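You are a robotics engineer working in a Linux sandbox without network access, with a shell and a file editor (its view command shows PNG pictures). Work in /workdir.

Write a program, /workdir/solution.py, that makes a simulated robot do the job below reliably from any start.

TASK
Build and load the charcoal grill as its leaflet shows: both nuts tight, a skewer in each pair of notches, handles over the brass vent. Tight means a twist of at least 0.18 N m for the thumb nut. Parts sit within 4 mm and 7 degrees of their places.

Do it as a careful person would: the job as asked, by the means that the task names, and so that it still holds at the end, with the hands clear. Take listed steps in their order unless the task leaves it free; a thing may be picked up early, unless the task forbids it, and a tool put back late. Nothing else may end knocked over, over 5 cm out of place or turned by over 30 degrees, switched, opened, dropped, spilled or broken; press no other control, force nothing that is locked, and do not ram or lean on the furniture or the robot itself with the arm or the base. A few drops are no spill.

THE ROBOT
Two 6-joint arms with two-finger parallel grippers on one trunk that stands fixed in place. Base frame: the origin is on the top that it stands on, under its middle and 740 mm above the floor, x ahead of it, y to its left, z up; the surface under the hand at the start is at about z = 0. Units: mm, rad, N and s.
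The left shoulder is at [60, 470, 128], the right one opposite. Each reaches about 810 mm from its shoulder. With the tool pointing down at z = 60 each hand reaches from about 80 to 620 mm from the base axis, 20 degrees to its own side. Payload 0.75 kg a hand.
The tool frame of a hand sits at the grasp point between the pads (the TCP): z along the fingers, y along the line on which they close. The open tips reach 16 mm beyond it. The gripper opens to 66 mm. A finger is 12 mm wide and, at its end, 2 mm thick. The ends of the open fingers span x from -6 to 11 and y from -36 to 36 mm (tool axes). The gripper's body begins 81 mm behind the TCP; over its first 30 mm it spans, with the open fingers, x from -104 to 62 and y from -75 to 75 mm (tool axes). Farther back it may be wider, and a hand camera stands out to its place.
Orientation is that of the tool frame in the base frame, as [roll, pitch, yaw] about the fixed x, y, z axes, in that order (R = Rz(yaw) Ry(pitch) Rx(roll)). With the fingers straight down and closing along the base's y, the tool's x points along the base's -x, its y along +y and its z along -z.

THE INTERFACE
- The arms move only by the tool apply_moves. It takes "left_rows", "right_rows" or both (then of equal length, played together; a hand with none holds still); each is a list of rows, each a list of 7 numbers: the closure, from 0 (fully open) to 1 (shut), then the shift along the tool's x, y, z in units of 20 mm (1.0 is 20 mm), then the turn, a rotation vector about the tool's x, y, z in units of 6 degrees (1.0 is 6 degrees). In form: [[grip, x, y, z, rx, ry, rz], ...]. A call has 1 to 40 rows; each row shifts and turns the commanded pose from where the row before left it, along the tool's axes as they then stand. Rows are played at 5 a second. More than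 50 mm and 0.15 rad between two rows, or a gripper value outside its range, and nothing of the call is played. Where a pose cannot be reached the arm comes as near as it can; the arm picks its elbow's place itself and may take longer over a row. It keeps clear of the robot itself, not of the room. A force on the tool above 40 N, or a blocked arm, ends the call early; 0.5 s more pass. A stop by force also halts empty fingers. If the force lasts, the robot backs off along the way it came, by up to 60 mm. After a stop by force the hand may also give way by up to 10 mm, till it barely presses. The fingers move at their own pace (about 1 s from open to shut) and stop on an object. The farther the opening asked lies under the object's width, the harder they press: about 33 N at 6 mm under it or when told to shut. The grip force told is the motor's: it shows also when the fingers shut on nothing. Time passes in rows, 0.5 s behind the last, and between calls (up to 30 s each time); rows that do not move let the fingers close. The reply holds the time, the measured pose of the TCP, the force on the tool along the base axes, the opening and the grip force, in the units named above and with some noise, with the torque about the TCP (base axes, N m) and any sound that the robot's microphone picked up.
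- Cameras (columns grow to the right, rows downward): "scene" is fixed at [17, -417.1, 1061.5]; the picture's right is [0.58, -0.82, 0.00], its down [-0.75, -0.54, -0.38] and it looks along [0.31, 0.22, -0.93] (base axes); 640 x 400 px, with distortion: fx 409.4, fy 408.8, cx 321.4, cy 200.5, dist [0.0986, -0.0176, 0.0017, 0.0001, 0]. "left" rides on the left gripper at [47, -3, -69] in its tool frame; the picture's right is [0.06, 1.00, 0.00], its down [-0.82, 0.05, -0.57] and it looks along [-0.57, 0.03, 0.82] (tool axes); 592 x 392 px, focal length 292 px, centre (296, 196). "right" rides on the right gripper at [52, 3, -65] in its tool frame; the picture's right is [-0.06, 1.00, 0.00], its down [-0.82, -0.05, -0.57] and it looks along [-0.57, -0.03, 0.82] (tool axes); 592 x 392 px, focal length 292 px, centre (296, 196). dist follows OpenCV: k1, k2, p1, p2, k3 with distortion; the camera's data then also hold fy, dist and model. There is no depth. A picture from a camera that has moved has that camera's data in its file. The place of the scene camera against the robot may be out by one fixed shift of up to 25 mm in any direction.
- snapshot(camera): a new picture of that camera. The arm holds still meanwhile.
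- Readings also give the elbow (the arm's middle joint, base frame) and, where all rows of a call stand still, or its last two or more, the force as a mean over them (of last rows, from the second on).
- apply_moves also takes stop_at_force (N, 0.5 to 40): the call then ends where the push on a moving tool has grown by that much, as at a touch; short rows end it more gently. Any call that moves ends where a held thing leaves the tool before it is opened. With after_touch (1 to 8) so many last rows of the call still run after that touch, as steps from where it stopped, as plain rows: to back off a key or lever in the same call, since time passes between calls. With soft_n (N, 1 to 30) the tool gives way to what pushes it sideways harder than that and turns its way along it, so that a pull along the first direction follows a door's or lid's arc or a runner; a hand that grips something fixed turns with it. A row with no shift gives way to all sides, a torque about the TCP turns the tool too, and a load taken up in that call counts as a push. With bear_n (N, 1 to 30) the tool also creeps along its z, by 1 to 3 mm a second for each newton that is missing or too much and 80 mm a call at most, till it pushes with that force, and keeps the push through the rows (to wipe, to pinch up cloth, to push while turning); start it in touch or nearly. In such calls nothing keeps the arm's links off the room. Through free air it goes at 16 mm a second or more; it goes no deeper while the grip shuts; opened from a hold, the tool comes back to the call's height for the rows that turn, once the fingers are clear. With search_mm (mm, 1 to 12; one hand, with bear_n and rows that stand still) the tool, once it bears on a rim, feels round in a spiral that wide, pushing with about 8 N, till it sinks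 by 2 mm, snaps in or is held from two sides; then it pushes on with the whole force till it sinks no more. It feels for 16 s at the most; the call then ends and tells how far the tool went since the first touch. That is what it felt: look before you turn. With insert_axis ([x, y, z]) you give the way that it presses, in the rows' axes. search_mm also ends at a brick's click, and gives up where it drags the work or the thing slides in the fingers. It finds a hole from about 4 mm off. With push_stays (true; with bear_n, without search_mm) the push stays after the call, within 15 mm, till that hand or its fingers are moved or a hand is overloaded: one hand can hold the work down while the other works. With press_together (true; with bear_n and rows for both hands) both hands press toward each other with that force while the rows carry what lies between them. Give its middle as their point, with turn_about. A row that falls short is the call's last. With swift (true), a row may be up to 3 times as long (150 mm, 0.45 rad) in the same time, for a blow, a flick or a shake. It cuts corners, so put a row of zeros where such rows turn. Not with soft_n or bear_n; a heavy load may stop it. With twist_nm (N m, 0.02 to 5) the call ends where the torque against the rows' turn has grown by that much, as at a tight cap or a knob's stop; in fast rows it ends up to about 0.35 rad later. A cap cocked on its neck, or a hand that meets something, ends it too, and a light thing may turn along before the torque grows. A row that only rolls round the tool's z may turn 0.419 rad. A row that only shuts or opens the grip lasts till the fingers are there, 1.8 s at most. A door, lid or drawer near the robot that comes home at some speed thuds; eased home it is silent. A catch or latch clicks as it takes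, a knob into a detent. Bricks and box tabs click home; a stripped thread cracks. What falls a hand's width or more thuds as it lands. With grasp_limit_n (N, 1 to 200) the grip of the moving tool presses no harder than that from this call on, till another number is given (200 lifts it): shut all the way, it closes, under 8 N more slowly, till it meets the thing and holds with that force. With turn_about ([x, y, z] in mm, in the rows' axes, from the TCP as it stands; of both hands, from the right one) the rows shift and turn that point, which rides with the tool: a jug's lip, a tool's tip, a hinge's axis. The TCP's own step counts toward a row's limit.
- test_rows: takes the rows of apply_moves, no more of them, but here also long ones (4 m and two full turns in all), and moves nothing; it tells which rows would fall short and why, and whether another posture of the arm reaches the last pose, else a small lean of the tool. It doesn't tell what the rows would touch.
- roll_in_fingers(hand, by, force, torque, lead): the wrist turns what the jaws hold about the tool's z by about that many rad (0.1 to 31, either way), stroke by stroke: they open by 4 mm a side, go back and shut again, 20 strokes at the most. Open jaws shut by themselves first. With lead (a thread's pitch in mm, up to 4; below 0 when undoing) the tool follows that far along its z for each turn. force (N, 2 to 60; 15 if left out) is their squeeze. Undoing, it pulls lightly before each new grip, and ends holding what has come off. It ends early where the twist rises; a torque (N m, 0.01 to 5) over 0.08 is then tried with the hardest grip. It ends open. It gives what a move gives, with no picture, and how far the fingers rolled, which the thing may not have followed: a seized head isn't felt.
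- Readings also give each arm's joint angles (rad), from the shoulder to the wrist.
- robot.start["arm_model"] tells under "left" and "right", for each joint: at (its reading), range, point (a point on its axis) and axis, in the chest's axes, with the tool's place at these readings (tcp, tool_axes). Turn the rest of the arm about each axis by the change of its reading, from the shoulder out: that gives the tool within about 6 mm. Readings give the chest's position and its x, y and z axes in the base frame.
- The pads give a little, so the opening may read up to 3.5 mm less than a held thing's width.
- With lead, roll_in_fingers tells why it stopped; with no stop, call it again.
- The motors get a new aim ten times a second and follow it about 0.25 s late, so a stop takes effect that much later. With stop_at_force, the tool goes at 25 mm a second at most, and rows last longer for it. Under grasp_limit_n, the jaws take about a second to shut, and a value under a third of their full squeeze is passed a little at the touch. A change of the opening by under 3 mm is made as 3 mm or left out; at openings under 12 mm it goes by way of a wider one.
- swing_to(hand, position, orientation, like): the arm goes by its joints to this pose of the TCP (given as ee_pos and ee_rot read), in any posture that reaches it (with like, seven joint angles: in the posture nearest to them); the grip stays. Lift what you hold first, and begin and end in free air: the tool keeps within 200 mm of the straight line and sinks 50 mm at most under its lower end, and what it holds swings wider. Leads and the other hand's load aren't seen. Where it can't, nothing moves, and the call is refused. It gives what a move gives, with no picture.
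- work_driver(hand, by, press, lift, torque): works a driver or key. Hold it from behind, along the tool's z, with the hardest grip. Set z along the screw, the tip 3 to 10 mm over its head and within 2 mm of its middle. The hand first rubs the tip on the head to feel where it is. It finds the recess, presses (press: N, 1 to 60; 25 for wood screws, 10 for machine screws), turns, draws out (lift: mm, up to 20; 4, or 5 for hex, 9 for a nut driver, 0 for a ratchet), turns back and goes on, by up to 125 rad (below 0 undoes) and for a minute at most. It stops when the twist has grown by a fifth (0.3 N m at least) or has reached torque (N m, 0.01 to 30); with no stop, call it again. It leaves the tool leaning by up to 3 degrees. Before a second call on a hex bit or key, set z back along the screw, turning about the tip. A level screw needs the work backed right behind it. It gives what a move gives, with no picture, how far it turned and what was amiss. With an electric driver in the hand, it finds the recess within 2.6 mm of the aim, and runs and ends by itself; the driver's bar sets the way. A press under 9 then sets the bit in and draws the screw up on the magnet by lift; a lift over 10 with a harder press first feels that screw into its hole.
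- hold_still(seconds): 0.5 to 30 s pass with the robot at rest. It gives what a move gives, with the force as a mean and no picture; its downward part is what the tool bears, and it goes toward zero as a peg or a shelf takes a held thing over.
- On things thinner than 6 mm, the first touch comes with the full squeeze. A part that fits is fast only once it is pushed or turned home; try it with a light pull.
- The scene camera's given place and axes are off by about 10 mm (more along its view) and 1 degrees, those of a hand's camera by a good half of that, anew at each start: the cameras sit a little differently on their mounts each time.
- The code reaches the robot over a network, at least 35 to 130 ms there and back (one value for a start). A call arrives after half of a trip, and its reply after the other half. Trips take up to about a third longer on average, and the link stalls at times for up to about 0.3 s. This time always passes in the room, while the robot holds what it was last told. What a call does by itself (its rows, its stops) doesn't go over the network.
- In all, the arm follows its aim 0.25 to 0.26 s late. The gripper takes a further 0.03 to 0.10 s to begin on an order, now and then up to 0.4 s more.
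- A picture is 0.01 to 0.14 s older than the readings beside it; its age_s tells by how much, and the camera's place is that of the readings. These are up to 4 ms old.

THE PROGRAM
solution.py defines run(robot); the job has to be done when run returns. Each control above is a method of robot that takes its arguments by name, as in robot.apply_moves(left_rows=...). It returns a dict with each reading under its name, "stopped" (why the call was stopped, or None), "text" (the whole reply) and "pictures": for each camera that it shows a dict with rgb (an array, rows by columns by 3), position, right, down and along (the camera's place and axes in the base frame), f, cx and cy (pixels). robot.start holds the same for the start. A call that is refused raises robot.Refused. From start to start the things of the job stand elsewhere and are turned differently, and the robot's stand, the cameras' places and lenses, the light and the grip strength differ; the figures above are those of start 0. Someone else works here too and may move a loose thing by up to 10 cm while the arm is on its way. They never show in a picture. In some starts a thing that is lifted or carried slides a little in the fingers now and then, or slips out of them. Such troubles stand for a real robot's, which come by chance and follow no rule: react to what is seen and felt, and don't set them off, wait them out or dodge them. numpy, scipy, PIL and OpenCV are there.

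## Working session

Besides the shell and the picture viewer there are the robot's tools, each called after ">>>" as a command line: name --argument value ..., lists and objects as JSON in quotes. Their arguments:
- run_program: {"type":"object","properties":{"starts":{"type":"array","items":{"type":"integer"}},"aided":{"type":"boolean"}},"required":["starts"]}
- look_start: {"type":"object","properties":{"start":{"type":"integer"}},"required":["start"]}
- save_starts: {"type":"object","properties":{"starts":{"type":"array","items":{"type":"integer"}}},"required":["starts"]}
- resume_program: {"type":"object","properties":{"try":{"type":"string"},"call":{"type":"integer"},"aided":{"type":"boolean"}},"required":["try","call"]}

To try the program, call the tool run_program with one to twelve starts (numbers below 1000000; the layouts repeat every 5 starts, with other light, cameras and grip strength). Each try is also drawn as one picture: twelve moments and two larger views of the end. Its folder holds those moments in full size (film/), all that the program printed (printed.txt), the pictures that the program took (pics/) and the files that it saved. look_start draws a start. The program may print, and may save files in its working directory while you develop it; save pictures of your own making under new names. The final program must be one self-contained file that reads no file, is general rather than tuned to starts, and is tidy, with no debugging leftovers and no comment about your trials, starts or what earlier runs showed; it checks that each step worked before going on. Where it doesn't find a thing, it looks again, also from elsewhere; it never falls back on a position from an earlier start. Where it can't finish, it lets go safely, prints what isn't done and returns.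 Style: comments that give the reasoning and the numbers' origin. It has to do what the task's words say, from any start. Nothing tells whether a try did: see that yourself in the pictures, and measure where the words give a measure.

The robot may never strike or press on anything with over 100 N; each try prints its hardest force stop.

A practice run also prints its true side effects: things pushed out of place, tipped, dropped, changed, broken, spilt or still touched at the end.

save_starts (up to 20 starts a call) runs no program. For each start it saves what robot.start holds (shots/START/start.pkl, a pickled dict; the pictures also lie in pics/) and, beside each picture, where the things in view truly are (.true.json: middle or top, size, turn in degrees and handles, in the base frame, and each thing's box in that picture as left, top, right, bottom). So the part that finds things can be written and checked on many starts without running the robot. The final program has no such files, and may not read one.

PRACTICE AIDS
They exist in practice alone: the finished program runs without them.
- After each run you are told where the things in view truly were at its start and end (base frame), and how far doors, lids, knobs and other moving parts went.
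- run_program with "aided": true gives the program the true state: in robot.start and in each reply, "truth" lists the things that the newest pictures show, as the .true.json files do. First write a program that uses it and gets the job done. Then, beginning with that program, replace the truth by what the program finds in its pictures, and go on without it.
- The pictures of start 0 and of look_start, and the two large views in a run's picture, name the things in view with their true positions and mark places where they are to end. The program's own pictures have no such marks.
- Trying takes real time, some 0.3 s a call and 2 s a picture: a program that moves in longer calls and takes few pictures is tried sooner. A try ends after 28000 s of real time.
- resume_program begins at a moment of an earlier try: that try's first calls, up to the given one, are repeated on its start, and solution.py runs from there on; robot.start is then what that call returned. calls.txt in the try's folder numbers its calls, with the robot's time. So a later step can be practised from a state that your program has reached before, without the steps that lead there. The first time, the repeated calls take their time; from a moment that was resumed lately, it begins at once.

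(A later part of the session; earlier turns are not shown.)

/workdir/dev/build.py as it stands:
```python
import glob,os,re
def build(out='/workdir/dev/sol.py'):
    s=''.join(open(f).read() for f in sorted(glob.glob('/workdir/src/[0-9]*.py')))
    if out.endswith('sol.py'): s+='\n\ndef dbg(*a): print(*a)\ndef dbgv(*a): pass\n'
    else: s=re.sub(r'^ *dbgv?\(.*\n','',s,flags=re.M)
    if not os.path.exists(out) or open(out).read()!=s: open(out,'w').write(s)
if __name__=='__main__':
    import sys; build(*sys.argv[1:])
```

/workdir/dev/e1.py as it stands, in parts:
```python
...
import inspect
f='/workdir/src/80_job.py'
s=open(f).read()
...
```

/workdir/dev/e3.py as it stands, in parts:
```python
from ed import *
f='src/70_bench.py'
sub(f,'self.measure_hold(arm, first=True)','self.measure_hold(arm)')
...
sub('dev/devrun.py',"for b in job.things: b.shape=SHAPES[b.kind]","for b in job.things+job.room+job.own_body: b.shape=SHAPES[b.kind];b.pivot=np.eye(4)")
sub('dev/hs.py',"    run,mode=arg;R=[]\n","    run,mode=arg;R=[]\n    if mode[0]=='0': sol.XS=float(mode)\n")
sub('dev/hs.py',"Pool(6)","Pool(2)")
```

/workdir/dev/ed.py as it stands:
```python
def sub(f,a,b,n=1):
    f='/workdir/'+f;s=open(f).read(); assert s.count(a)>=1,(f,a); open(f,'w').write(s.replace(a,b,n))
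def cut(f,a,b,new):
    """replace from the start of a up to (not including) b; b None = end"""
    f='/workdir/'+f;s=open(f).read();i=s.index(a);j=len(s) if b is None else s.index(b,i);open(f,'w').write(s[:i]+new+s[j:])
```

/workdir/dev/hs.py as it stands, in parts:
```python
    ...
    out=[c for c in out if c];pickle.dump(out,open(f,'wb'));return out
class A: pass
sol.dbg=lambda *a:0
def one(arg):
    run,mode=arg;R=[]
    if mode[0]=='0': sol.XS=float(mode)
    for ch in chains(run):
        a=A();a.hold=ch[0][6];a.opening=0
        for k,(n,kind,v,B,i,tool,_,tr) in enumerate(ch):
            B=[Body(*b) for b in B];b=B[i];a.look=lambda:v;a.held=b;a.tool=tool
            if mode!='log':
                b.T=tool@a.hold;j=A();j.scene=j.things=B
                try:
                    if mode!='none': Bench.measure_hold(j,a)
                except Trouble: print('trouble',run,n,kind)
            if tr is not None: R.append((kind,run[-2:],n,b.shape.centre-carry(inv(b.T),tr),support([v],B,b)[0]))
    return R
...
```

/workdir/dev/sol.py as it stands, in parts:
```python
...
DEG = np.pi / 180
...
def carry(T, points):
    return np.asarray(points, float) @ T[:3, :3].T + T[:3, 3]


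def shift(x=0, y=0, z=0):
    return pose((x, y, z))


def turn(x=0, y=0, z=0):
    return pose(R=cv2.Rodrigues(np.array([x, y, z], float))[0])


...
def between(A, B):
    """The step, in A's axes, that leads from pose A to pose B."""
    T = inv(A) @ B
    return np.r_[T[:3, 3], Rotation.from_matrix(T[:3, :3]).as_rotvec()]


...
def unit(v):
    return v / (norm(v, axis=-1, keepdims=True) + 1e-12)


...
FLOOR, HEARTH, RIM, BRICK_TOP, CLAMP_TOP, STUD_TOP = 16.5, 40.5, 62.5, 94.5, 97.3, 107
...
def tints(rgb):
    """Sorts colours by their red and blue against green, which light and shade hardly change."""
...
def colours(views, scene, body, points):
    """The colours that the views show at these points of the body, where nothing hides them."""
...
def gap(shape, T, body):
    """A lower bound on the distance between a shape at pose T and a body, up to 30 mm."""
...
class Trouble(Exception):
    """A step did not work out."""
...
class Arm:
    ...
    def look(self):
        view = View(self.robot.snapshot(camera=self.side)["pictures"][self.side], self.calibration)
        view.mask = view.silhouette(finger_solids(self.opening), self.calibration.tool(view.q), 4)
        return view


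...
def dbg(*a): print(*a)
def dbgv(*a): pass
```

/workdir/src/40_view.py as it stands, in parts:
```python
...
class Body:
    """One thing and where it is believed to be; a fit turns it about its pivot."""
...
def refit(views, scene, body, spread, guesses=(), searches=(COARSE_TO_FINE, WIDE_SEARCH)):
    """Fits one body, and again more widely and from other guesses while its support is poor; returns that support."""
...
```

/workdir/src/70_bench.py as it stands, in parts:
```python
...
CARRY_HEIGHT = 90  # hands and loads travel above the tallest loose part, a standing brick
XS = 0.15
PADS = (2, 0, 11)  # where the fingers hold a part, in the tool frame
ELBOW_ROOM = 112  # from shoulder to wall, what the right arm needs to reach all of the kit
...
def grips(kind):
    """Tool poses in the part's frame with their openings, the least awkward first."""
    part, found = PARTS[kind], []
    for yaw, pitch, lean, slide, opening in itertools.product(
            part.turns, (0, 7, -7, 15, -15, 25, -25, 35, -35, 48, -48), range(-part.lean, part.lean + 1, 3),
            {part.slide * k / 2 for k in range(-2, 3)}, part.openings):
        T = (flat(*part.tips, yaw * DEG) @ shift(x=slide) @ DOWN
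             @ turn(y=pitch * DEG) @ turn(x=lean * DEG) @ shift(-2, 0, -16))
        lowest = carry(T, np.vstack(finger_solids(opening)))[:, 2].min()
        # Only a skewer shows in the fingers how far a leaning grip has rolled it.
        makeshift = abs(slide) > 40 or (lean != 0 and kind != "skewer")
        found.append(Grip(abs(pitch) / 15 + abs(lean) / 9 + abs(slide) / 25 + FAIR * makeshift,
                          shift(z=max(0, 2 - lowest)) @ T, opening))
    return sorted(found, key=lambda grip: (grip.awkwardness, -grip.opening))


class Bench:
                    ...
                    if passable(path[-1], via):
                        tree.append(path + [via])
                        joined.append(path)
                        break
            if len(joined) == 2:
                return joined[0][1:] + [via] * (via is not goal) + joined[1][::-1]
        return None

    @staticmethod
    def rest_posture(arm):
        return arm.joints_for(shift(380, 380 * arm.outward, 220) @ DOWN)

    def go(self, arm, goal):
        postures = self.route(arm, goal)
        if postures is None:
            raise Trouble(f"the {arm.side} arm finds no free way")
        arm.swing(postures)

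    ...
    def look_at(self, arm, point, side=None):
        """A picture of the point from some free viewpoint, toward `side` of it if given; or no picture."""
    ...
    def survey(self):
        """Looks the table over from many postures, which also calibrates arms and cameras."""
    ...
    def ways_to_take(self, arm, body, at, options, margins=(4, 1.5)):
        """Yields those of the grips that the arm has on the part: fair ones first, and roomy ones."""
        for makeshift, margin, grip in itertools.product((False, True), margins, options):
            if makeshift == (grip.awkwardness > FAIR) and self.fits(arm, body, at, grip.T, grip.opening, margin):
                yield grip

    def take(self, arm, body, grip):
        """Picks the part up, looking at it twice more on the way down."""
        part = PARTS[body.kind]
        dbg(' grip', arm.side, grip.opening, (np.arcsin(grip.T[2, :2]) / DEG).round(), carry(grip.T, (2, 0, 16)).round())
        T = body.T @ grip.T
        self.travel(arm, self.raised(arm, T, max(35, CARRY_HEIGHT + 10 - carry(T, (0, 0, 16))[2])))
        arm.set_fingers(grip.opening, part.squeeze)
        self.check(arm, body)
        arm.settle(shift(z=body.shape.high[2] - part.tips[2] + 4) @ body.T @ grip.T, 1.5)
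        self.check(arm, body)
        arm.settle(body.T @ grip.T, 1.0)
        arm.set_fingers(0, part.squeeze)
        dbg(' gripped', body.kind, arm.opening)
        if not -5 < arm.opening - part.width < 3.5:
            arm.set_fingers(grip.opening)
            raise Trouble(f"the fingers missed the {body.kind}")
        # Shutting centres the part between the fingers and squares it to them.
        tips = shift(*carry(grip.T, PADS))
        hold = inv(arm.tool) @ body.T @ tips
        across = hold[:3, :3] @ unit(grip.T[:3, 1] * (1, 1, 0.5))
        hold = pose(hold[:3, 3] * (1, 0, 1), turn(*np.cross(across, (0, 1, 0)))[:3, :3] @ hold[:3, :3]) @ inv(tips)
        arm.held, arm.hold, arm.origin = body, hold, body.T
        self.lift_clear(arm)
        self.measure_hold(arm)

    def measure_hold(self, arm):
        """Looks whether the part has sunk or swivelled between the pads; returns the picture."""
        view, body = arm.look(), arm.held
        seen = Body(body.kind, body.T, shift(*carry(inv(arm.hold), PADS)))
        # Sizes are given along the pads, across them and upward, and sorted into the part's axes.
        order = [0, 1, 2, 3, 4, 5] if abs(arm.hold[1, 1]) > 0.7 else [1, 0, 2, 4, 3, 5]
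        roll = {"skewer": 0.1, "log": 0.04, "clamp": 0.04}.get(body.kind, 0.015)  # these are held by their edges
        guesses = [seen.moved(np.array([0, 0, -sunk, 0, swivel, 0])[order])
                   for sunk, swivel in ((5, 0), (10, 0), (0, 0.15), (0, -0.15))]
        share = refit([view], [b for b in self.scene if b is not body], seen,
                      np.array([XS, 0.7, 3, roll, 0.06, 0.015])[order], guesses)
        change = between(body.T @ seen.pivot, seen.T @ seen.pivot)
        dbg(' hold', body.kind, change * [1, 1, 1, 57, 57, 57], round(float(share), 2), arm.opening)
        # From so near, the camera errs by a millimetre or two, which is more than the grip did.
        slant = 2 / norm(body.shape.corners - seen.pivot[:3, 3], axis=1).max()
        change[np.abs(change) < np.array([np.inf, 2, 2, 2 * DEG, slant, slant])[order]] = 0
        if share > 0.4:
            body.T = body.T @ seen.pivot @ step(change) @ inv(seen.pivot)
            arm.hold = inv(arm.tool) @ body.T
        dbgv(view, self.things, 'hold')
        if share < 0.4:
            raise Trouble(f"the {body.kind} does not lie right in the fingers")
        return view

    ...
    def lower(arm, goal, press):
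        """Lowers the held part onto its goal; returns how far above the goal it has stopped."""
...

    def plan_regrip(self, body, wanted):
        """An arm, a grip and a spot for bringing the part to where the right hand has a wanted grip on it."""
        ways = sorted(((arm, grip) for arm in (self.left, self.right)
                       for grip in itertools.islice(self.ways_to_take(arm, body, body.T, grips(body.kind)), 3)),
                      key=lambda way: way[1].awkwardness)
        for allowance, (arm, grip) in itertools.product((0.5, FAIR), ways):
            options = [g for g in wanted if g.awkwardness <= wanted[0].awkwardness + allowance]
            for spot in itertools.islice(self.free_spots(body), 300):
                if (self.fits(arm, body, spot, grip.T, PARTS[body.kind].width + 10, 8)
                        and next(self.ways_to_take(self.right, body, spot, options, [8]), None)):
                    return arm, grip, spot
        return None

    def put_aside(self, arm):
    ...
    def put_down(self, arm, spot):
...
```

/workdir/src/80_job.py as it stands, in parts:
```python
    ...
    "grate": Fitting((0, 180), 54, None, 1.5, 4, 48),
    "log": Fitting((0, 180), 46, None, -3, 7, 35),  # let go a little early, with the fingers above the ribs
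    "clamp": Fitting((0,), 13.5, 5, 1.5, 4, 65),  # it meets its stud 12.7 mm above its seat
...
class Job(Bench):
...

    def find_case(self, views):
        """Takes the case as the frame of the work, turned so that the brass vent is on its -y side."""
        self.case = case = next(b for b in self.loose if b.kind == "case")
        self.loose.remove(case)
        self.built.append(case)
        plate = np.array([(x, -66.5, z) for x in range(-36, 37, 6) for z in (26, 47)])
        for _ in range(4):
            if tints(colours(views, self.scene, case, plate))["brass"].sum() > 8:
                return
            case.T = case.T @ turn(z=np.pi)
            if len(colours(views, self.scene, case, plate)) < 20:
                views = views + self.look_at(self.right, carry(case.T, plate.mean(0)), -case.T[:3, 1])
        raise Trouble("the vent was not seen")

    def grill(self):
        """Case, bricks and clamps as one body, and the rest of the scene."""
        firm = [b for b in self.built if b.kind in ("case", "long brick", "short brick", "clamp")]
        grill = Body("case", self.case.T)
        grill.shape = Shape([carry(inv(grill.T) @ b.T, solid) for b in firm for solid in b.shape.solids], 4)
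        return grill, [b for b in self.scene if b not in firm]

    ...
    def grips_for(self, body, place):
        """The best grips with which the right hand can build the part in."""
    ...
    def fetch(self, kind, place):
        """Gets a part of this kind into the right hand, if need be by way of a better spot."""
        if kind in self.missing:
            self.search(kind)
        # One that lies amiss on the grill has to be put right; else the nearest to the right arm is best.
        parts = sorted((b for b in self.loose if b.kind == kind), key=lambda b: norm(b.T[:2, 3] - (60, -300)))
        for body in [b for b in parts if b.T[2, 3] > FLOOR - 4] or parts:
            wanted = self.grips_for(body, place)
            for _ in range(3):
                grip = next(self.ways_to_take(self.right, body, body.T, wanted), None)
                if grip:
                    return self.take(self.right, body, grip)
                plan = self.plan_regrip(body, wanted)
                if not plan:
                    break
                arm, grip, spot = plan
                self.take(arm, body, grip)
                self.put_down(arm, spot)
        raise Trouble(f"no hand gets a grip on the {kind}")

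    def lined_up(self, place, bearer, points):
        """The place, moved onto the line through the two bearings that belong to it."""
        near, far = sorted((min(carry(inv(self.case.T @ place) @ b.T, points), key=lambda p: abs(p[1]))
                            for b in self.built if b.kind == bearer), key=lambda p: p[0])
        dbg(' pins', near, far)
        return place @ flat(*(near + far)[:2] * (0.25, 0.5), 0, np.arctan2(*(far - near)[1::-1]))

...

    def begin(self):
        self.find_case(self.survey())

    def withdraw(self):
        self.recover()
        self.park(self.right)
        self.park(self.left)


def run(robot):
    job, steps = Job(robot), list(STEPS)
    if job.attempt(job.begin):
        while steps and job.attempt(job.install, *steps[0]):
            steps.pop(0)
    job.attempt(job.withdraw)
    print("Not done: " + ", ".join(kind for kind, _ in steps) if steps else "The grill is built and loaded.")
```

View /workdir/v/a.png

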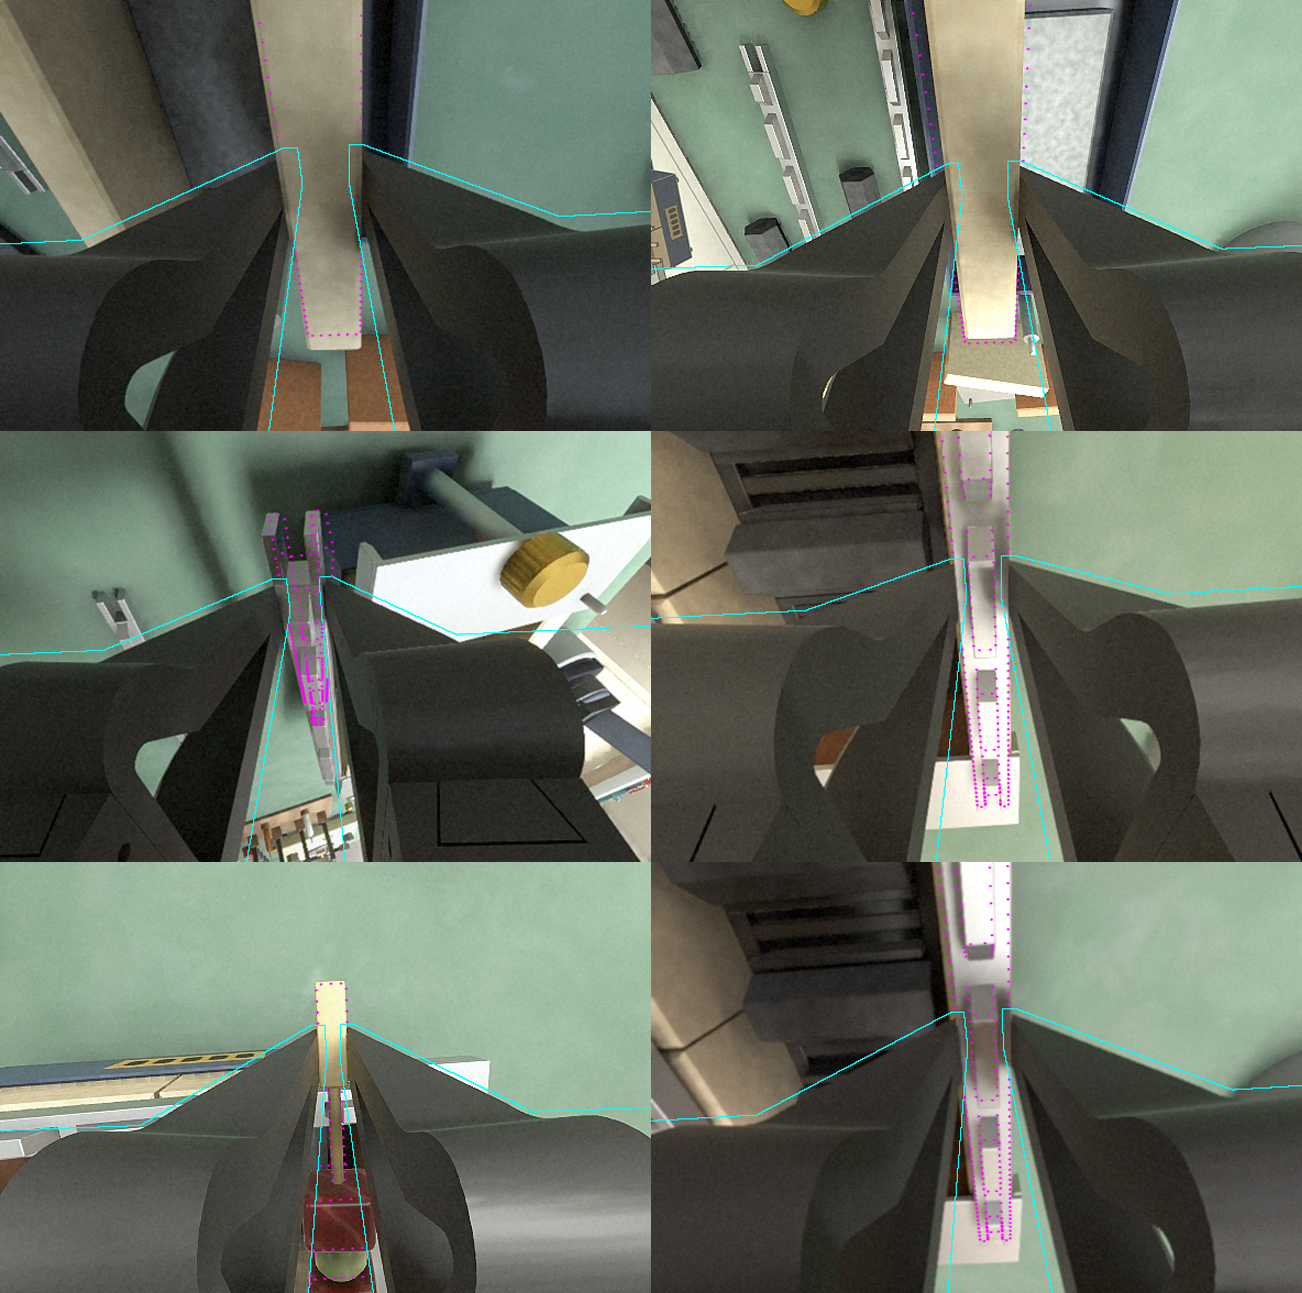

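```bash
cd /workdir/dev && cat > e4.py <<'EOF'
from ed import *
f='src/70_bench.py'
cut(f,'    def measure_hold','    @staticmethod\n    def lower(','''    def measure_hold(self, arm):
        """Looks whether the part has sunk or swivelled between the pads; returns the picture."""
        view, body = arm.look(), arm.held
        seen = Body(body.kind, body.T, shift(*carry(inv(arm.hold), PADS)))
        others = [b for b in self.scene if b is not body]
        # Steps are written along the pads, across them and upward, and sorted into the part's axes.
        order = [0, 1, 2, 3, 4, 5] if abs(arm.hold[1, 1]) > 0.7 else [1, 0, 2, 4, 3, 5]
        spread = np.array([0.15, 0.7, 3, EDGE_HELD.get(body.kind, 0.015), 0.06, 0.015])[order]
        guesses = [seen.moved(np.array([0, 0, -sunk, 0, swivel, 0])[order])
                   for sunk, swivel in ((5, 0), (0, 0), (10, 0), (0, 0.15), (0, -0.15))]
        unmoved = refit([view], others, seen, np.r_[0.2, 0.2, 0.15, FIXED[3:]], [], [COARSE_TO_FINE])
        seen.T = guesses[0]
        moved = refit([view], others, seen, spread, guesses[1:])
        dbg(' hold', body.kind, between(body.T, seen.T) * [1, 1, 1, 57, 57, 57] * (moved > max(unmoved + 0.2, 0.4)), round(float(unmoved), 2), round(float(moved), 2), arm.opening)
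        # From so near the camera errs by more than the grip did, so a change has to fit far better.
        if moved > max(unmoved + 0.2, 0.4):
            body.T, arm.hold = seen.T, inv(arm.tool) @ seen.T
        dbgv(view, self.things, 'hold')
        if max(moved, unmoved) < 0.4:
            raise Trouble(f"the {body.kind} does not lie right in the fingers")
        return view

''')
sub(f,'XS = 0.15\n','EDGE_HELD = {"skewer": 0.1, "log": 0.04, "clamp": 0.04}  # held by edges, these may roll so far (rad)\n')
sub(f,'unit(grip.T[:3, 1] * (1, 1, 0.5))','unit(grip.T[:3, 1] * (1, 1, 0.5 * (body.kind in EDGE_HELD)))')
sub('dev/hs.py',"    if mode[0]=='0': sol.XS=float(mode)\n","    sol.dbg=lambda *x:print('  ',run[-2:],n,*x[1:5],b.shape.centre-carry(inv(b.T),tr) if tr is not None else '') if x[4]>x[3]+.15 else 0\n")
EOF
python e4.py && sed -i 's/^class A: pass/class A: pass\nnp.set_printoptions(precision=1)/' hs.py && time python hs.py new | sed -e 's/  */ /g'
```

```text
 35 77 long brick [ 3.9 -1. -2.2 -0.6 -3.9 0. ] 0.62 0.88 [ 1.8 -0.5 -0.5]
 35 300 short brick [ 0.3 -0.1 -0.4 -0.5 -0.3 0.2] 0.75 0.96 
 35 514 clamp [ 0. -0.1 0.9 -0.2 -0.1 0.4] 0.42 0.87 
 35 572 clamp [-0.2 -0.4 1.4 0.2 -0.1 0.3] 0.33 0.68 
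 35 590 clamp [ 0.1 -0.1 3.1 0.5 -0.2 0.6] 0.32 0.86 
 35 719 nut [ 0. -0.2 1.4 -0. -0.2 0. ] 0.62 0.93 
 35 812 rest [ -4.2 3.2 -22.7 -0.6 11.3 3.9] 0.17 0.49 [-0.6 -5.1 -0.7]
 35 864 rest [ 0. -0. -0. 0. -0. 0.] 0.63 0.8 [-0.7 0.4 0. ]
 35 876 rest [-0. -0. -0. 0. 0. 0.] 0.54 0.74 [-0.5 0.4 0.2]
 35 916 rest [ 0. 0. 0. -0. 0. 0.] 0.73 0.89 [-0.1 0.5 -0.2]
 35 935 skewer [-0.1 -0.1 -1.8 -2.2 0.8 0.4] 0.5 0.77 
 35 967 skewer [-0.1 -0.1 -0.6 -0.6 0.7 0.6] 0.55 0.78 
 35 970 skewer [ 0. 0. -0. 0. 0. 0.] 0.71 0.88 
 35 995 skewer [-0.2 0.7 -1.4 -1.6 1.1 0.8] 0.42 0.81 
 35 1023 skewer [-0.1 0.6 -3.1 -5. 0.8 0.8] 0.11 0.63 
 36 141 long brick [ 0. -0. 0. 0. -0. -0.] 0.81 0.97 
 36 168 long brick [ 0. -0. -0. 0. -0. -0.] 0.84 1.0 [-0. 0.3 -0.1]
 36 259 short brick [ 0. 0. -0. 0. -0. 0.] 0.78 0.97 [ 0.7 -0.6 0.5]
 36 265 short brick [ 0.3 -0.2 -0.4 0.4 -0.2 0. ] 0.66 0.97 [ 0.4 0.4 -0.2]
 36 376 log [-0. -0. 0. -0. 0. -0.] 0.54 0.71 [ 0.9 0.6 -0.9]
 36 432 log [ 0. -0. 0. 0. -0. -0.] 0.33 0.49 [ 1.1 0.6 -1.3]
 36 566 log [ 0. -0. -0. 0. -0. -0.] 0.82 0.98 
 36 584 log [-0. -0. 0. 0. 0. -0.] 0.71 0.88 [0.8 0.3 0.1]
 36 624 clamp [-0. 0. 0. 0. 0. -0.] 0.73 0.9 [ 0.9 -0.2 -0.5]
 36 640 clamp [-0. 0. 0. 0. 0. -0.] 0.68 0.85 [ 0.8 0.5 -1. ]
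 36 659 clamp [-0. -0. 0. 0. 0. 0.] 0.54 0.72 
 36 662 clamp [-0.2 -0.3 1.5 0.4 0.8 0. ] 0.4 0.69 
 36 717 nut [ 0. -0. 0. -0. -0. -0.] 0.74 0.92 
 36 725 nut [-0.1 -0.2 1.6 -1.7 -0. -0. ] 0.33 0.96 
 36 1060 skewer [ 0. 0.8 -0. 1.6 -0. -0.3] 0.64 0.88 
 42 79 long brick [ 1.2 -0.2 -0.9 0. -1.1 0.2] 0.77 1.0 [-1.2 0.2 1. ]
 42 128 long brick [ 1.7 -0.1 -1.1 -0.1 -1.5 0.1] 0.67 0.92 [-1. 0.5 0.6]
 42 211 long brick [ 0. -0. 0. 0. -0. -0.] 0.79 0.97 
 42 214 long brick [ 0.4 -0. 0.4 0.1 -0.4 0. ] 0.78 1.0 
 42 263 short brick [ 0.1 0. -4.5 0. -0.1 0.3] 0.06 1.0 
 42 311 short brick [ 0. 0. 0. -0. -0. 0.] 0.77 0.93 
 42 358 grate [ 0.1 0.1 -5.3 0.9 0.1 -0.1] 0.18 0.66 [0.1 0.2 4.4]
 42 395 log [-0.1 0.2 0.2 0. 0.4 -0.5] 0.37 0.63 [ 1. -0. -0.1]
 42 505 log [ 0. -0. -0. -0. -0. -0.] 0.56 0.75 [ 0.6 -0.7 0.8]
 42 714 log [-0.2 0.2 -0.8 0.3 1.4 -0.4] 0.72 0.96 
 42 748 clamp [-0.1 -0.4 0.9 0. -0.2 -0.1] 0.51 0.94 
 42 803 clamp [ 0.4 0.8 1.8 0.4 -0.2 0.2] 0.37 0.65 
 42 954 nut [-0.5 0.1 1.9 0.1 1.5 0. ] 0.37 0.73 
 42 1059 rest [ 0.2 -1. 0.8 1.9 -1.1 -0.2] 0.36 0.68 
 42 1088 rest [ 0.1 -0.2 -3.4 -0.8 -0.8 -0.3] 0.58 0.87 [-0.3 0.1 2.9]
 42 1157 skewer [-0.3 -0.7 -6. 1.2 1.5 -0.7] 0.5 0.81 [ 0.3 -0.4 3.6]
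 42 1184 skewer [-0. -0. -0. 0. -0. -0.] 0.49 0.65 
 42 1187 skewer [-0.1 0. -3.7 2.4 0.4 -0.5] 0.48 0.8 
 42 1215 skewer [ 0. -0. -0. 0. -0. -0.] 0.66 0.85 
 43 108 long brick [ 1.2 -0. -0.3 -0. -1.1 -0.2] 0.76 1.0 
 43 162 long brick [ 0. -0. -0. 0. -0. -0.] 0.82 1.0 [ 0.2 -0.4 -0.2]
 43 312 short brick [ 0.8 0.2 -0.7 -0.1 -0.8 -0.2] 0.78 1.0 
 43 315 short brick [-0.7 0. -4.8 -0.1 0.7 0.3] 0.07 0.96 
 43 362 short brick [ 1. -0.1 0.1 0.1 -0.9 0.3] 0.62 1.0 
 43 470 log [ 0.2 -0.5 1.6 -0.1 0.6 -0.1] 0.53 0.77 [-0.9 0.1 -0.4]
 43 508 log [ 0. -0. 0. -0. -0. -0.] 0.56 0.72 [ 0.1 -0.2 -0.4]
 43 569 clamp [-0.2 -0. 1. -0.2 -0.1 0.3] 0.55 0.87 
 43 938 skewer [-0.6 -0.8 -6.4 1.6 2.6 -0.5] 0.44 0.8 [1.4 1.2 4.6]
 43 966 skewer [ 0. 0. -0. 0. -0. -0.] 0.65 0.83 
 32 81 long brick [ 0. 0. 0. -0. -0. 0.] 0.83 1.0 [-1.2 -0.9 -0.4]
 32 182 long brick [-1.3 0.1 1.4 -0. 1.2 -0.1] 0.73 0.96 [-1.2 -1.3 -0.2]
 32 189 long brick [ 0.5 0. -1. 0.1 -0.5 0.4] 0.72 0.93 [-0.8 -0.3 0.5]
 32 305 short brick [ 0. -0. 0. 0. -0. 0.] 0.82 1.0 
 32 308 short brick [ 0.5 -0.2 0.2 0.2 -0.4 0.1] 0.79 1.0 
 32 334 short brick [ 0. 0. -0. -0. -0. 0.] 0.76 0.92 [-0.4 0.2 0.4]
 32 385 log [0.3 0.1 1.1 1. 0.1 0.8] 0.63 0.87 
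 32 414 log [ 0. -0. 0. 0. -0. 0.] 0.55 0.74 
 32 417 log [ 0. -0. 0. 0. -0. 0.] 0.44 0.64 [-0.3 0.4 -0.5]
 32 419 log [ 0.1 -0.1 0.9 0.5 -0.4 0.9] 0.47 0.74 [-0.3 -0.2 -1. ]
 32 446 log [-0.2 -0.4 0.9 -1.3 1.2 1.1] 0.6 0.92 
 32 481 clamp [ 0.2 -0.2 1.2 -0.2 -0.4 0. ] 0.41 0.87 
 32 540 clamp [ 0.2 1.1 1.2 1.3 -0.3 0.8] 0.32 0.75 
 32 697 nut [ 0.1 -0.1 0.9 0.1 -0.7 -0. ] 0.61 0.83 
 32 786 rest [ 0.1 -1. 1.6 0.5 -0.3 0.9] 0.24 0.68 
 32 803 rest [-0. -0. -0. -0. 0. 0.] 0.66 0.82 
 32 808 rest [-0. -0. -0. -0. 0. 0.] 0.72 0.92 [-0. 0.1 0. ]
 32 841 rest [-0. -0. -0. -0. 0. 0.] 0.66 0.86 [-0.6 0.2 0. ]
 32 871 skewer [ 0. -0. -1. -1.9 -0. 0.4] 0.6 0.9 
 32 900 skewer [-0. -0. -0.6 -4.2 0.2 0.5] 0.55 0.83 
 32 939 skewer [-0.1 -0.5 -0.5 -3.7 0.7 0.3] 0.55 0.79 [ 0.7 -0.8 0.4]
 32 963 skewer [ 0.1 0.5 -0.7 -4.1 -0.4 0.9] 0.48 0.86 
 32 990 skewer [ 0.2 0.4 -1. -3.6 -1.3 1. ] 0.4 0.8 
 37 107 long brick [ 0.1 0.1 -3.2 -0.1 -0.1 0.3] 0.58 0.81 
 37 110 long brick [ 0.4 -0.3 3.5 -0. -0.4 0.1] 0.49 0.9 
 37 125 long brick [ 0. 0. -0. 0. -0. 0.] 0.81 0.97 
 37 158 long brick [ 0.3 0. 0.3 0. -0.2 0.3] 0.7 0.91 
 37 188 long brick [ 2. 0. -0.1 -0.1 -1.9 0.1] 0.77 1.0 [-2. -0.4 0. ]
 37 207 long brick [ 0. 0. 0. -0. -0. 0.] 0.79 0.96 
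 37 210 long brick [ 0. -0. 0. -0. -0. 0.] 0.75 0.92 
 37 258 short brick [ 0.7 0. 0.7 0.2 -0.7 0.1] 0.77 1.0 
 37 278 short brick [ 0.6 -0.1 -1.4 0.3 -0.5 -0.1] 0.44 0.9 
 37 327 short brick [ 0. -0. -0. 0. -0. -0.] 0.72 0.88 
 37 330 short brick [ 1.8 -0. -0.7 -0. -1.8 0.3] 0.79 1.0 [-1.1 -0.6 0.3]
 37 440 log [ 0. -0. 0. -0. -0. 0.] 0.46 0.62 [ 0.9 0.6 -0.7]
 37 464 log [-0.3 0.1 0.9 0.1 1.1 0.3] 0.62 0.84 
 37 497 clamp [ 0. -0. 0.8 0.1 -0.3 0.5] 0.35 0.85 
 37 554 clamp [ 0.3 1.3 1.4 1. -0.3 -0.3] 0.42 0.74 
 37 741 nut [-0. -0. 0. 0. -0. 0.] 0.66 0.83 
 37 852 rest [-0.5 -0.8 0. 1.7 3.3 0.1] 0.38 0.84 
 38 78 long brick [ 1.4 0. -0.7 0.2 -1.3 0.1] 0.76 1.0 
 38 127 long brick [ 0. -0. -0. 0. -0. 0.] 0.71 0.89 
 38 130 long brick [ 1. -0.1 -0.7 0.3 -1. 0.1] 0.69 0.95 [-1. 0. 0.8]
 38 181 long brick [ 0. -0. -0. 0. -0. 0.] 0.76 0.95 [-0.2 0.5 -0.4]
 38 274 short brick [ 0.9 -0. -1. 0.1 -0.8 0.3] 0.71 1.0 
 38 352 grate [ 0. -0. 0. -0. 0. 0.] 0.55 0.74 
 38 390 log [-0.1 -0.2 1.3 0.1 -0.7 0.5] 0.43 0.69 [ 0.1 -0.3 -1.2]
 38 454 log [ 0.4 -0. 2.4 -0.4 0.1 0.3] 0.33 0.92 
 38 537 clamp [-0.1 0.1 1. 0.2 -0.2 0.4] 0.73 0.95 
 38 683 nut [ 0. 0. 1.3 -0. -0.5 -0. ] 0.61 0.87 
 38 826 rest [-0.1 -0.1 -0.1 0.2 1.4 0.7] 0.54 0.85 [ 1.1 0. -0.6]
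 38 844 skewer [ 0.2 -0.5 1. -1.6 -1.2 0.3] 0.4 0.78 
 38 872 skewer [ 0.1 -0.2 0.3 -4.4 -0.2 0.8] 0.54 0.75 
 38 901 skewer [ 0.1 -0.4 0.8 -3.5 -0.9 0.4] 0.43 0.86 
 38 928 skewer [ 0. 0. 0. -0. -0. 0.] 0.67 0.83 
 38 933 skewer [ 0. 0. 0. -0. -0. 0.] 0.51 0.68 
 40 79 long brick [-0.3 0.1 -5.8 -0.1 0.3 -0.2] 0.35 1.0 [-0.2 0. 5.3]
 40 159 long brick [ 0. 0. 0. -0. -0. -0.] 0.75 0.92 
 40 175 long brick [ 0. -0. -0. 0. -0. 0.] 0.81 1.0 
 40 188 long brick [ 1.9 -0.1 -0.5 0. -1.8 0. ] 0.65 0.93 [0.6 0.8 0.3]
 40 328 short brick [-0. -0. -0. 0. 0. 0.] 0.84 1.0 [-0.6 0.9 0.2]
 40 334 short brick [-0.8 -0.2 -0.9 0.1 0.8 0. ] 0.53 0.91 [-1.3 0.1 -0.1]
 40 449 log [ 0. -0. -0. -0. -0. -0.] 0.56 0.72 [-0.1 -0.5 0.9]
 40 451 log [ 0. -0. -0. -0. -0. -0.] 0.57 0.74 [-0.3 -0.6 0.9]
 40 457 log [ 0.5 -0.3 -2.2 -1. -2.1 0.1] 0.38 0.61 [ 0.2 -0.2 1.2]
 40 477 clamp [-0.1 -0.1 0.4 0.4 -0.3 0.1] 0.51 0.89 
 40 544 clamp [-0.2 -0.1 0.8 0.4 -0.3 0.1] 0.58 0.84 
 40 785 rest [-0.8 5.3 -2.1 2.5 1.8 4.5] 0.19 0.9 [-1.2 -4.7 2.3]
 40 788 rest [-0.7 0.7 -4. 1.3 2.5 0.4] 0.5 0.74 
 40 1007 skewer [-0.2 0.3 -1.3 -2.8 1.4 -0.2] 0.52 0.91 
 41 147 long brick [ 0. 0. 0. -0. -0. -0.] 0.84 1.0 
 41 167 long brick [-0.6 0.2 -5.2 0. 0.6 -0. ] 0.41 0.96 [0.6 0.7 5.4]
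 41 198 long brick [ 1.1 -0. -6.3 0.1 -1. 0.2] 0.35 0.95 
 41 216 long brick [ 0.6 1.4 -0.2 0.4 -0.5 0.3] 0.77 1.0 [ 0.4 -0.3 0.2]
 41 377 log [-0. -0. 0. 0. -0. 0.] 0.56 0.72 
 41 380 log [ 0. -0. 0. 0. -0. 0.] 0.54 0.74 [-0.1 0.4 -1.2]
 41 382 log [ 0.1 -0.5 0.9 0.1 -0.7 0.3] 0.47 0.69 [-0.5 0.2 -0.7]
 41 414 log [ 0. -0. 0. 0. 0. 0.] 0.39 0.57 [0.3 0.8 0.4]
 41 450 log [-0.5 -0.1 1.5 -0.4 1.4 0.2] 0.55 0.86 
 41 484 clamp [ 0. -0.1 1.4 -0.3 -0.3 0. ] 0.47 0.85 
 41 537 clamp [-0.3 -0.1 1.3 0.3 0.1 0. ] 0.51 0.77 
 41 571 clamp [-0. -0. 0. -0. 0. -0.] 0.7 0.86 [ 1.2 -1.1 -0.5]
 41 689 nut [ 0. -0. 0. -0. -0. -0.] 0.74 0.9 
 41 694 nut [-0. -0. 0. 0. 0. 0.] 0.73 0.9 
 41 894 skewer [ 0.2 -1.3 1.2 -1.7 -1. -0.6] 0.57 0.82 
 41 941 skewer [-0.2 -0.4 -1.8 -6.9 0.9 0.3] 0.24 0.8 
 41 944 skewer [-0.8 -0.2 -6.1 -1.4 3.4 0.1] 0.58 0.91 
 44 115 long brick [ 0. -0. -0. -0. -0. -0.] 0.73 0.92 [ 0. 1. -0.4]
 44 124 long brick [ 1.1 -0. -0.4 -0.1 -1.1 -0.2] 0.72 1.0 [-0.8 0.8 -0.5]
 44 212 long brick [ 0. 0. -0. 0. -0. -0.] 0.77 0.94 
 44 262 long brick [ 0. -0. -0. 0. -0. 0.] 0.79 0.95 
 44 265 long brick [ 0.3 -0.1 -6.2 0.2 -0.3 -0. ] 0.36 1.0 [ 0.7 -0.5 5.2]
 44 311 short brick [ 0. 0. -0. -0. -0. -0.] 0.8 1.0 
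 44 314 short brick [ 0. 0. -0. -0. -0. -0.] 0.8 1.0 [0.1 0.4 0.3]
 44 316 short brick [ 0. 0. -0. -0. -0. 0.] 0.8 1.0 [-0.8 0.1 -0. ]
 44 391 grate [ 0. -0. 0. -0. 0. 0.] 0.65 0.82 [-0.3 0.5 -1.1]
 44 420 log [-0. 0. 0. 0. -0. -0.] 0.65 0.82 
 44 425 log [-0. 0. 0. 0. 0. -0.] 0.71 0.87 [ 0. -0.5 -0.5]
 44 451 log [ 0.2 -0. 0.8 -0.1 -1.1 -0. ] 0.64 0.89 
 29 109 long brick [ 0.9 0.1 -0.6 -0.1 -0.9 -0.1] 0.68 0.97 
 29 121 long brick [ 0. 0. 0. 0. -0. -0.] 0.78 0.95 [-0.7 0.4 0.1]
 29 162 long brick [ 0.9 0.1 -0.6 0.1 -0.9 -0.1] 0.78 1.0 [-0.6 0.4 0.3]
 29 244 long brick [ 0.5 -0.1 -3.5 -0.1 -0.5 -0.1] 0.53 1.0 
 29 261 long brick [ 0. 0. -0. 0. -0. -0.] 0.79 0.96 
 29 314 short brick [ 1.8 0.1 -1. -0.1 -1.7 -0.2] 0.65 0.92 
 29 347 short brick [ 0.7 -0. 0.3 0. -0.6 -0.1] 0.79 1.0 
 29 394 grate [-0.3 -0.4 -4.9 -1.1 0.1 0.1] 0.27 0.62 [0.3 0.5 3.6]
 29 437 log [-0.1 -0.4 0.8 -0.5 -0. -0.1] 0.41 0.69 [-0.1 0.2 -0.7]
 29 467 log [-0. -0. 0. -0. -0. -0.] 0.46 0.63 [ 0.4 -0.3 -0.4]
 29 492 log [ 0. -0. 0. 0. -0. -0.] 0.69 0.87 [-0.2 0.2 -0.6]
 29 523 clamp [-0.1 -0.3 1.2 0.2 -0.3 0. ] 0.34 0.88 
 29 582 clamp [-0. 0. 0. 0. 0. 0.] 0.4 0.57 
 29 585 clamp [-0.4 0.1 1.7 -0.3 0.5 0.1] 0.4 0.7 
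 29 647 nut [-0.9 -0.2 -0.3 0.1 5.9 -0. ] 0.38 0.77 
 29 733 nut [-0.2 -0. 1.2 -0.2 0.1 -0. ] 0.6 0.81 
 29 824 rest [-0. 0. -0. 0. 0. -0.] 0.53 0.72 
 29 827 rest [ 0.1 -0. -1.6 0.3 -0.7 -0.4] 0.51 0.72 [0.3 0.2 0.4]
 29 886 rest [-0. 0. -0. -0. 0. -0.] 0.29 0.44 [ 0.4 -0.5 -0.3]
 29 934 skewer [-0.4 -0.3 -1.5 2.1 1.8 -0.3] 0.4 0.77 
 29 996 skewer [-0.2 1. -2. -0.1 1. -0. ] 0.42 0.72 
new
 long brick 137 med [-0.2 -0. -0.1] sd [0.7 0.7 0.6] sup [0.1 0.5] [('35', 77, 3, -3), ('35', 82, 0, -3)]
 short brick 69 med [ 0.1 -0.1 -0. ] sd [0.8 0.6 0.5] sup [0.4 0.6] []
 grate 33 med [-0.2 -0. -1.2] sd [0.5 0.7 0.4] sup [0.5 0.5] []
 log 103 med [ 0.2 -0.1 -0.3] sd [0.6 0.5 0.6] sup [0.3 0.4] []
 clamp 60 med [-0.1 -0.3 0. ] sd [0.8 0.5 0.5] sup [0.3 0.5] []
 rest 69 med [ 0.1 0.1 -0.3] sd [0.9 0.6 3.9] sup [0.1 0.6] [('35', 812, 2, -24), ('35', 821, 1, -23)]
 skewer 34 med [ 0.6 -0.2 -0.4] sd [0.9 0.6 0.6] sup [0.6 0.7] []
real	0m23.580s
user	0m44.617s
sys	0m1.179s
```

```bash
cd /workdir && for a in "35 450 472" "43 250 258" "40 864 868" "40 955 962"; do set -- $a; echo; awk -v a=$2 -v b=$3 '$1+0>=a && $1+0<=b' runs/049_start$1/dbg.txt | grep -v -e ' check' -e glide | sed -e 's/  */ /g' | cut -c1-170; done; grep -n -B9 -A3 "shut on nothing" runs/049_start37/dbg.txt | sed -e 's/  */ /g' | cut -c1-260
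```

```text
450 hold log [-0.2 -0.2 0.5 -0.1 0.2 -0. ] 0.85 28.4
451 led in [ 0.2 0.4 48.7 -0. -0. 0. ]
455 lowered 0 0 3.4242777758243435 [-0.1 -1.1 3.4 0. -0. -0. ] 28.4
456 hold log [ 0. 0.2 0. -0.1 -0.2 -0. ] 0.81 28.4
458 !! apply_moves ['stopped in row 4 (right hand): the held thing left the tool; the commanded pose is now the measured one']
458 TROUBLE the right arm was stopped in row 4 (right hand): the held thing left the tool; the commanded pose is now the measured one
471 grill [ 1. -0.5 -0. -0. 0. 0. ] 0.9055671060780324
471 placed log [-0.1 -1. -0.5 -4.6 0.3 0.3] 0.9032851312540939
471 == STEP 9 log t 993.6 real 1413 cpu 84
471 grip right 50 [-7. 0.] [-10. 0. 8.]

254 gripped long brick 17.3
255 !! apply_moves ['stopped in row 11 (right hand): the held thing left the tool; the commanded pose is now the measured one']
255 TROUBLE a long brick slipped out of the fingers
256 TRUTH differs long brick [149. -5. 39.] yaw 30.0 tilt 0 90

864 hold rest [-0.4 0.1 -0. 0.4 1.8 -0. ] 0.93 13.2

955 hold skewer [-0.2 -0.6 -0. -0.2 0.2 -0.4] 0.75 7.6
955 sight [-0. 0.1 0. 0. -0. -0. ] (0.9447236180904524, 398)
957 hold skewer [-0. -0.1 -0.1 -0.1 0. -0. ] 0.78 7.6
957 pins [-54. -1.6 9. ] [54. -0. 9.]
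959 led in [-0.2 0. -0.1 -0. 0. 0. ]
960 lowered 0 0 -0.18921952263274022 [ 0. -0.2 -0.2 -0. 0. -0. ] 7.6
961 hold skewer [-0.3 -0.3 -0.2 -0.4 0.1 -0.1] 0.73 7.6
491-672 glide [0.2 0.2 1.4] [-0.2 0.1 0.1] [ 1.6 2.8 2.1 -2. -1.5 0.2] [-0. -1. -1. -0. 1. -1.]
492-673 nut [124.6 -0.2 99.4] 2.120080009539393 0 (0.803475935828877, 85)
493-677 glide [ 0.3 -0.2 0.4] [ 0. -0. -0.] [ 0.8 0.9 0.3 0.8 -0.5 1.2] [-0. 1. 1. 1. -1. -0.]
494-680 !! apply_moves ['stopped in row 19 (right hand): the torque grew by the amount asked; the commanded pose is now the measured one']
495-680 stroke 1.9746320512682307 24.8 [-0.3 2.3 16.6] True
496-683 !! roll_in_fingers ['fingers rolled: 0.925', 'strokes: 2', 'stopped: the twist at the wrist rose to the torque asked for']
497-685 glide [-0.9 -0.2 -0.6] [-0.1 0.5 -0.6] [-2.2 -4.2 1.7 0.2 -6.5 8.9] [-1. 1. -1. 1. 1. 1.]
498-686 nut [124.6 0. 98. ] 0.7335154993584609 1 (0.888235294117647, 85)
499-691 glide [0.2 0.3 0.8] [ 0.2 -0.3 -0. ] [-2.7 3.2 -0.5 3.8 2.2 -3.2] [-1. 1. 1. 1. -1. -1.]
500:693 !! roll_in_fingers ['fingers rolled: 1.117', 'strokes: 3', 'stopped: the grip shut on nothing']
501-695 glide [-0.4 -1.6 -1.7] [0.2 0.4 0.1] [ 2.2 -2.2 -4.5 0.8 -1. 0.1] [ 1. 1. -1. -1. 1. -1.]
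502-696 nut [124.7 2. 99. ] 1.7714573038445423 0 (0.7906976744186047, 86)
503-701 glide [-0.6 -0.2 -0.3] [ 0. -0.4 0.2] [-1.4 5.3 -6.4 0.5 7.4 -4.7] [ 0. 1. 1. 0. -1. -1.]
```

```bash
cd /workdir/dev && cat > e5.py <<'EOF'
from ed import *
f='src/70_bench.py'
sub(f,'@ turn(y=pitch * DEG) @ turn(x=lean * DEG) @','@ turn(x=lean * DEG) @ turn(y=pitch * DEG) @')
f='src/80_job.py'
cut(f,'    def find_case','    def grill(self)','''    def begin(self):
        """Finds the kit and takes the case as the frame of the work, with the brass vent on its -y side."""
        views = self.survey()
        if "case" in self.missing:
            raise Trouble("the case was not found")
        case = next(b for b in self.loose if b.kind == "case")
        plate = np.array([(x, -66.5, z) for x in range(-36, 37, 6) for z in (26, 47)])
        for tried in range(8):
            if tried > 1:  # the survey showed it on neither side
                views = views + self.look_at(self.right, carry(case.T, plate.mean(0)), -case.T[:3, 1])
            dbg(' vent', tried, tints(colours(views, self.scene, case, plate))["brass"].sum())
            if tints(colours(views, self.scene, case, plate))["brass"].sum() > 8:
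                self.case = case
                self.loose.remove(case)
                self.built.append(case)
                return
            case.T = case.T @ turn(z=np.pi)
        raise Trouble("the vent was not seen")

''')
sub(f,'''    def begin(self):
        self.find_case(self.survey())

''','')
sub(f,'''46, None, -3, 7, 35),  # let go a little early, with the fingers above the ribs''','''46, None, -7, 14, 35),  # let go early: fingers on its ribs would drag the grate''')
cut(f,'''        for body in [b for b in parts if b.T[2, 3]''','    def lined_up','''        parts = [b for b in parts if b.T[2, 3] > FLOOR - 4] or parts
        for body in parts:
            wanted = self.grips_for(body, place)
            for _ in range(3):
                grip = next(self.ways_to_take(self.right, body, body.T, wanted), None)
                if grip:
                    return self.take(self.right, body, grip)
                if not self.relocate(body, wanted):
                    break
        # It may have come to lie against a neighbour, which then has to make room. Food stays on its tray.
        gaps = {b: min((gap(part.shape, part.T, b) for part in parts), default=30)
                for b in self.loose if b.kind not in (kind, "skewer")}
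        if any(self.relocate(b, grips(b.kind)[:12]) for b in sorted(gaps, key=gaps.get) if gaps[b] < 30):
            raise Trouble(f"the {kind} was hemmed in")
        raise Trouble(f"no hand gets a grip on the {kind}")

''')
f='src/70_bench.py'
sub(f,'''    def plan_regrip(self, body, wanted):
        """An arm, a grip and a spot for bringing the part to where the right hand has a wanted grip on it."""''','''    def relocate(self, body, wanted):
        """Brings the part to where the right hand has a wanted grip on it; False if neither arm can."""''')
sub(f,'''                    return arm, grip, spot
        return None
''','''                    self.take(arm, body, grip)
                    self.put_down(arm, spot)
                    return True
        return False
''')
EOF
python e5.py && python build.py && cat fk.sh && grep -n "plan_regrip\|find_case" *.py | grep -v "^e[0-9]" | cut -c1-120; ls ../runs/049_start44/state*; ls ../runs/049_start39/state*
```

```text
#!/bin/bash
# fk.sh layoutsA layoutsB seeds [v]
cd /workdir
timeout ${T:-500} python -u dev/fake.py "$1" "$3" $4 > dev/o1.txt 2>&1 &
timeout ${T:-500} python -u dev/fake.py "$2" "$3" $4 > dev/o2.txt 2>&1; wait
cat dev/o1.txt dev/o2.txt | sed -e 's/array//g' -e "s/[][(),']/ /g" -e 's/\. / /g' -e 's/-0 /0 /g' -e 's/  */ /g' | cut -c1-170
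../runs/049_start44/state0.pkl
../runs/049_start44/state1.pkl
../runs/049_start44/state2.pkl
../runs/049_start44/state20.pkl
../runs/049_start44/state3.pkl
../runs/049_start44/state4.pkl
../runs/049_start44/state5.pkl
../runs/049_start44/state6.pkl
../runs/049_start44/state7.pkl
../runs/049_start44/state8.pkl
../runs/049_start44/state9.pkl
../runs/049_start44/state9_486.pkl
../runs/049_start44/state9_502.pkl
../runs/049_start44/state9_507.pkl
../runs/049_start44/state9_512.pkl
../runs/049_start44/state9_517.pkl
../runs/049_start44/state9_522.pkl
../runs/049_start44/state9_527.pkl
../runs/049_start44/state9_532.pkl
../runs/049_start39/state0_99.pkl
```

```bash
cd /workdir && echo "049_start44 9_502" > dev/resume.txt && dev/fk.sh "[20,21,22]" "[23,24]" "[0]" | tail -30
```

```text
20 0 14 rest cpu 16.4 s 27 right 22 -14 18 -76 0 7 200 80 -30 Trouble "the right arm can t reach there" 200 83 83 
```

>>> resume_program --try "049_start44" --call 502 --aided true

```text
start 44: the program ran to its end; ended at 2405 s after 607 calls; force stops 0; side effects: none; picture: runs/050_start44/film.png
truly, at the start (base frame, mm): grill case middle [271.0, -159.0, 53.0], turned -98.0 degrees; long firebrick middle [287.0, 47.0, 39.0], turned -21.0 degrees; long firebrick middle [170.0, 137.0, 39.0], turned -10.0 degrees; long firebrick middle [423.0, 56.0, 39.0], turned 1.0 degrees; long firebrick middle [419.0, 111.0, 39.0], turned -6.0 degrees; short firebrick middle [306.0, 122.0, 39.0], turned -12.0 degrees; short firebrick middle [483.0, 150.0, 39.0], turned -2.0 degrees; fire grate middle [509.0, -459.0, 9.0], turned -58.0 degrees; charcoal log middle [491.0, -27.0, 13.0], turned 10.0 degrees; charcoal log middle [492.0, -137.0, 13.0], turned -2.0 degrees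; charcoal log middle [486.0, -267.0, 13.0], turned -9.0 degrees; brick clamp middle [306.0, 261.0, 14.0], turned -108.0 degrees; brick clamp middle [522.0, 247.0, 14.0], turned -108.0 degrees; skewer rest middle [399.0, -93.0, 10.0], turned -89.0 degrees; skewer rest middle [440.0, -94.0, 10.0], turned -91.0 degrees; tuna skewer middle [299.0, -405.0, 15.0], turned -92.0 degrees
truly, at the end (base frame, mm): grill case middle [271.0, -159.0, 53.0], turned -98.0 degrees; long firebrick middle [315.0, -220.0, 55.0], turned -98.0 degrees; long firebrick middle [331.0, -114.0, 55.0], turned -99.0 degrees; long firebrick middle [210.0, -205.0, 55.0], turned 82.0 degrees; long firebrick middle [226.0, -98.0, 55.0], turned -98.0 degrees; short firebrick middle [255.0, -256.0, 55.0], turned 172.0 degrees; short firebrick middle [284.0, -62.0, 55.0], turned -8.0 degrees; fire grate middle [271.0, -159.0, 49.0], turned 81.0 degrees; charcoal log middle [269.0, -159.0, 60.0], turned -98.0 degrees; charcoal log middle [279.0, -104.0, 60.0], turned 82.0 degrees; charcoal log middle [263.0, -213.0, 60.0], turned -98.0 degrees; brick clamp middle [255.0, -267.0, 95.0], turned -95.0 degrees; brick clamp middle [287.0, -51.0, 95.0], turned 82.0 degrees; skewer rest middle [217.0, -152.0, 107.0], turned -98.0 degrees; skewer rest middle [323.0, -166.0, 107.0], turned -99.0 degrees; tuna skewer middle [265.0, -93.0, 110.0], turned -98.0 degrees
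Trouble: the log was hemmed in.
Trouble: a skewer was not where it had been.
```

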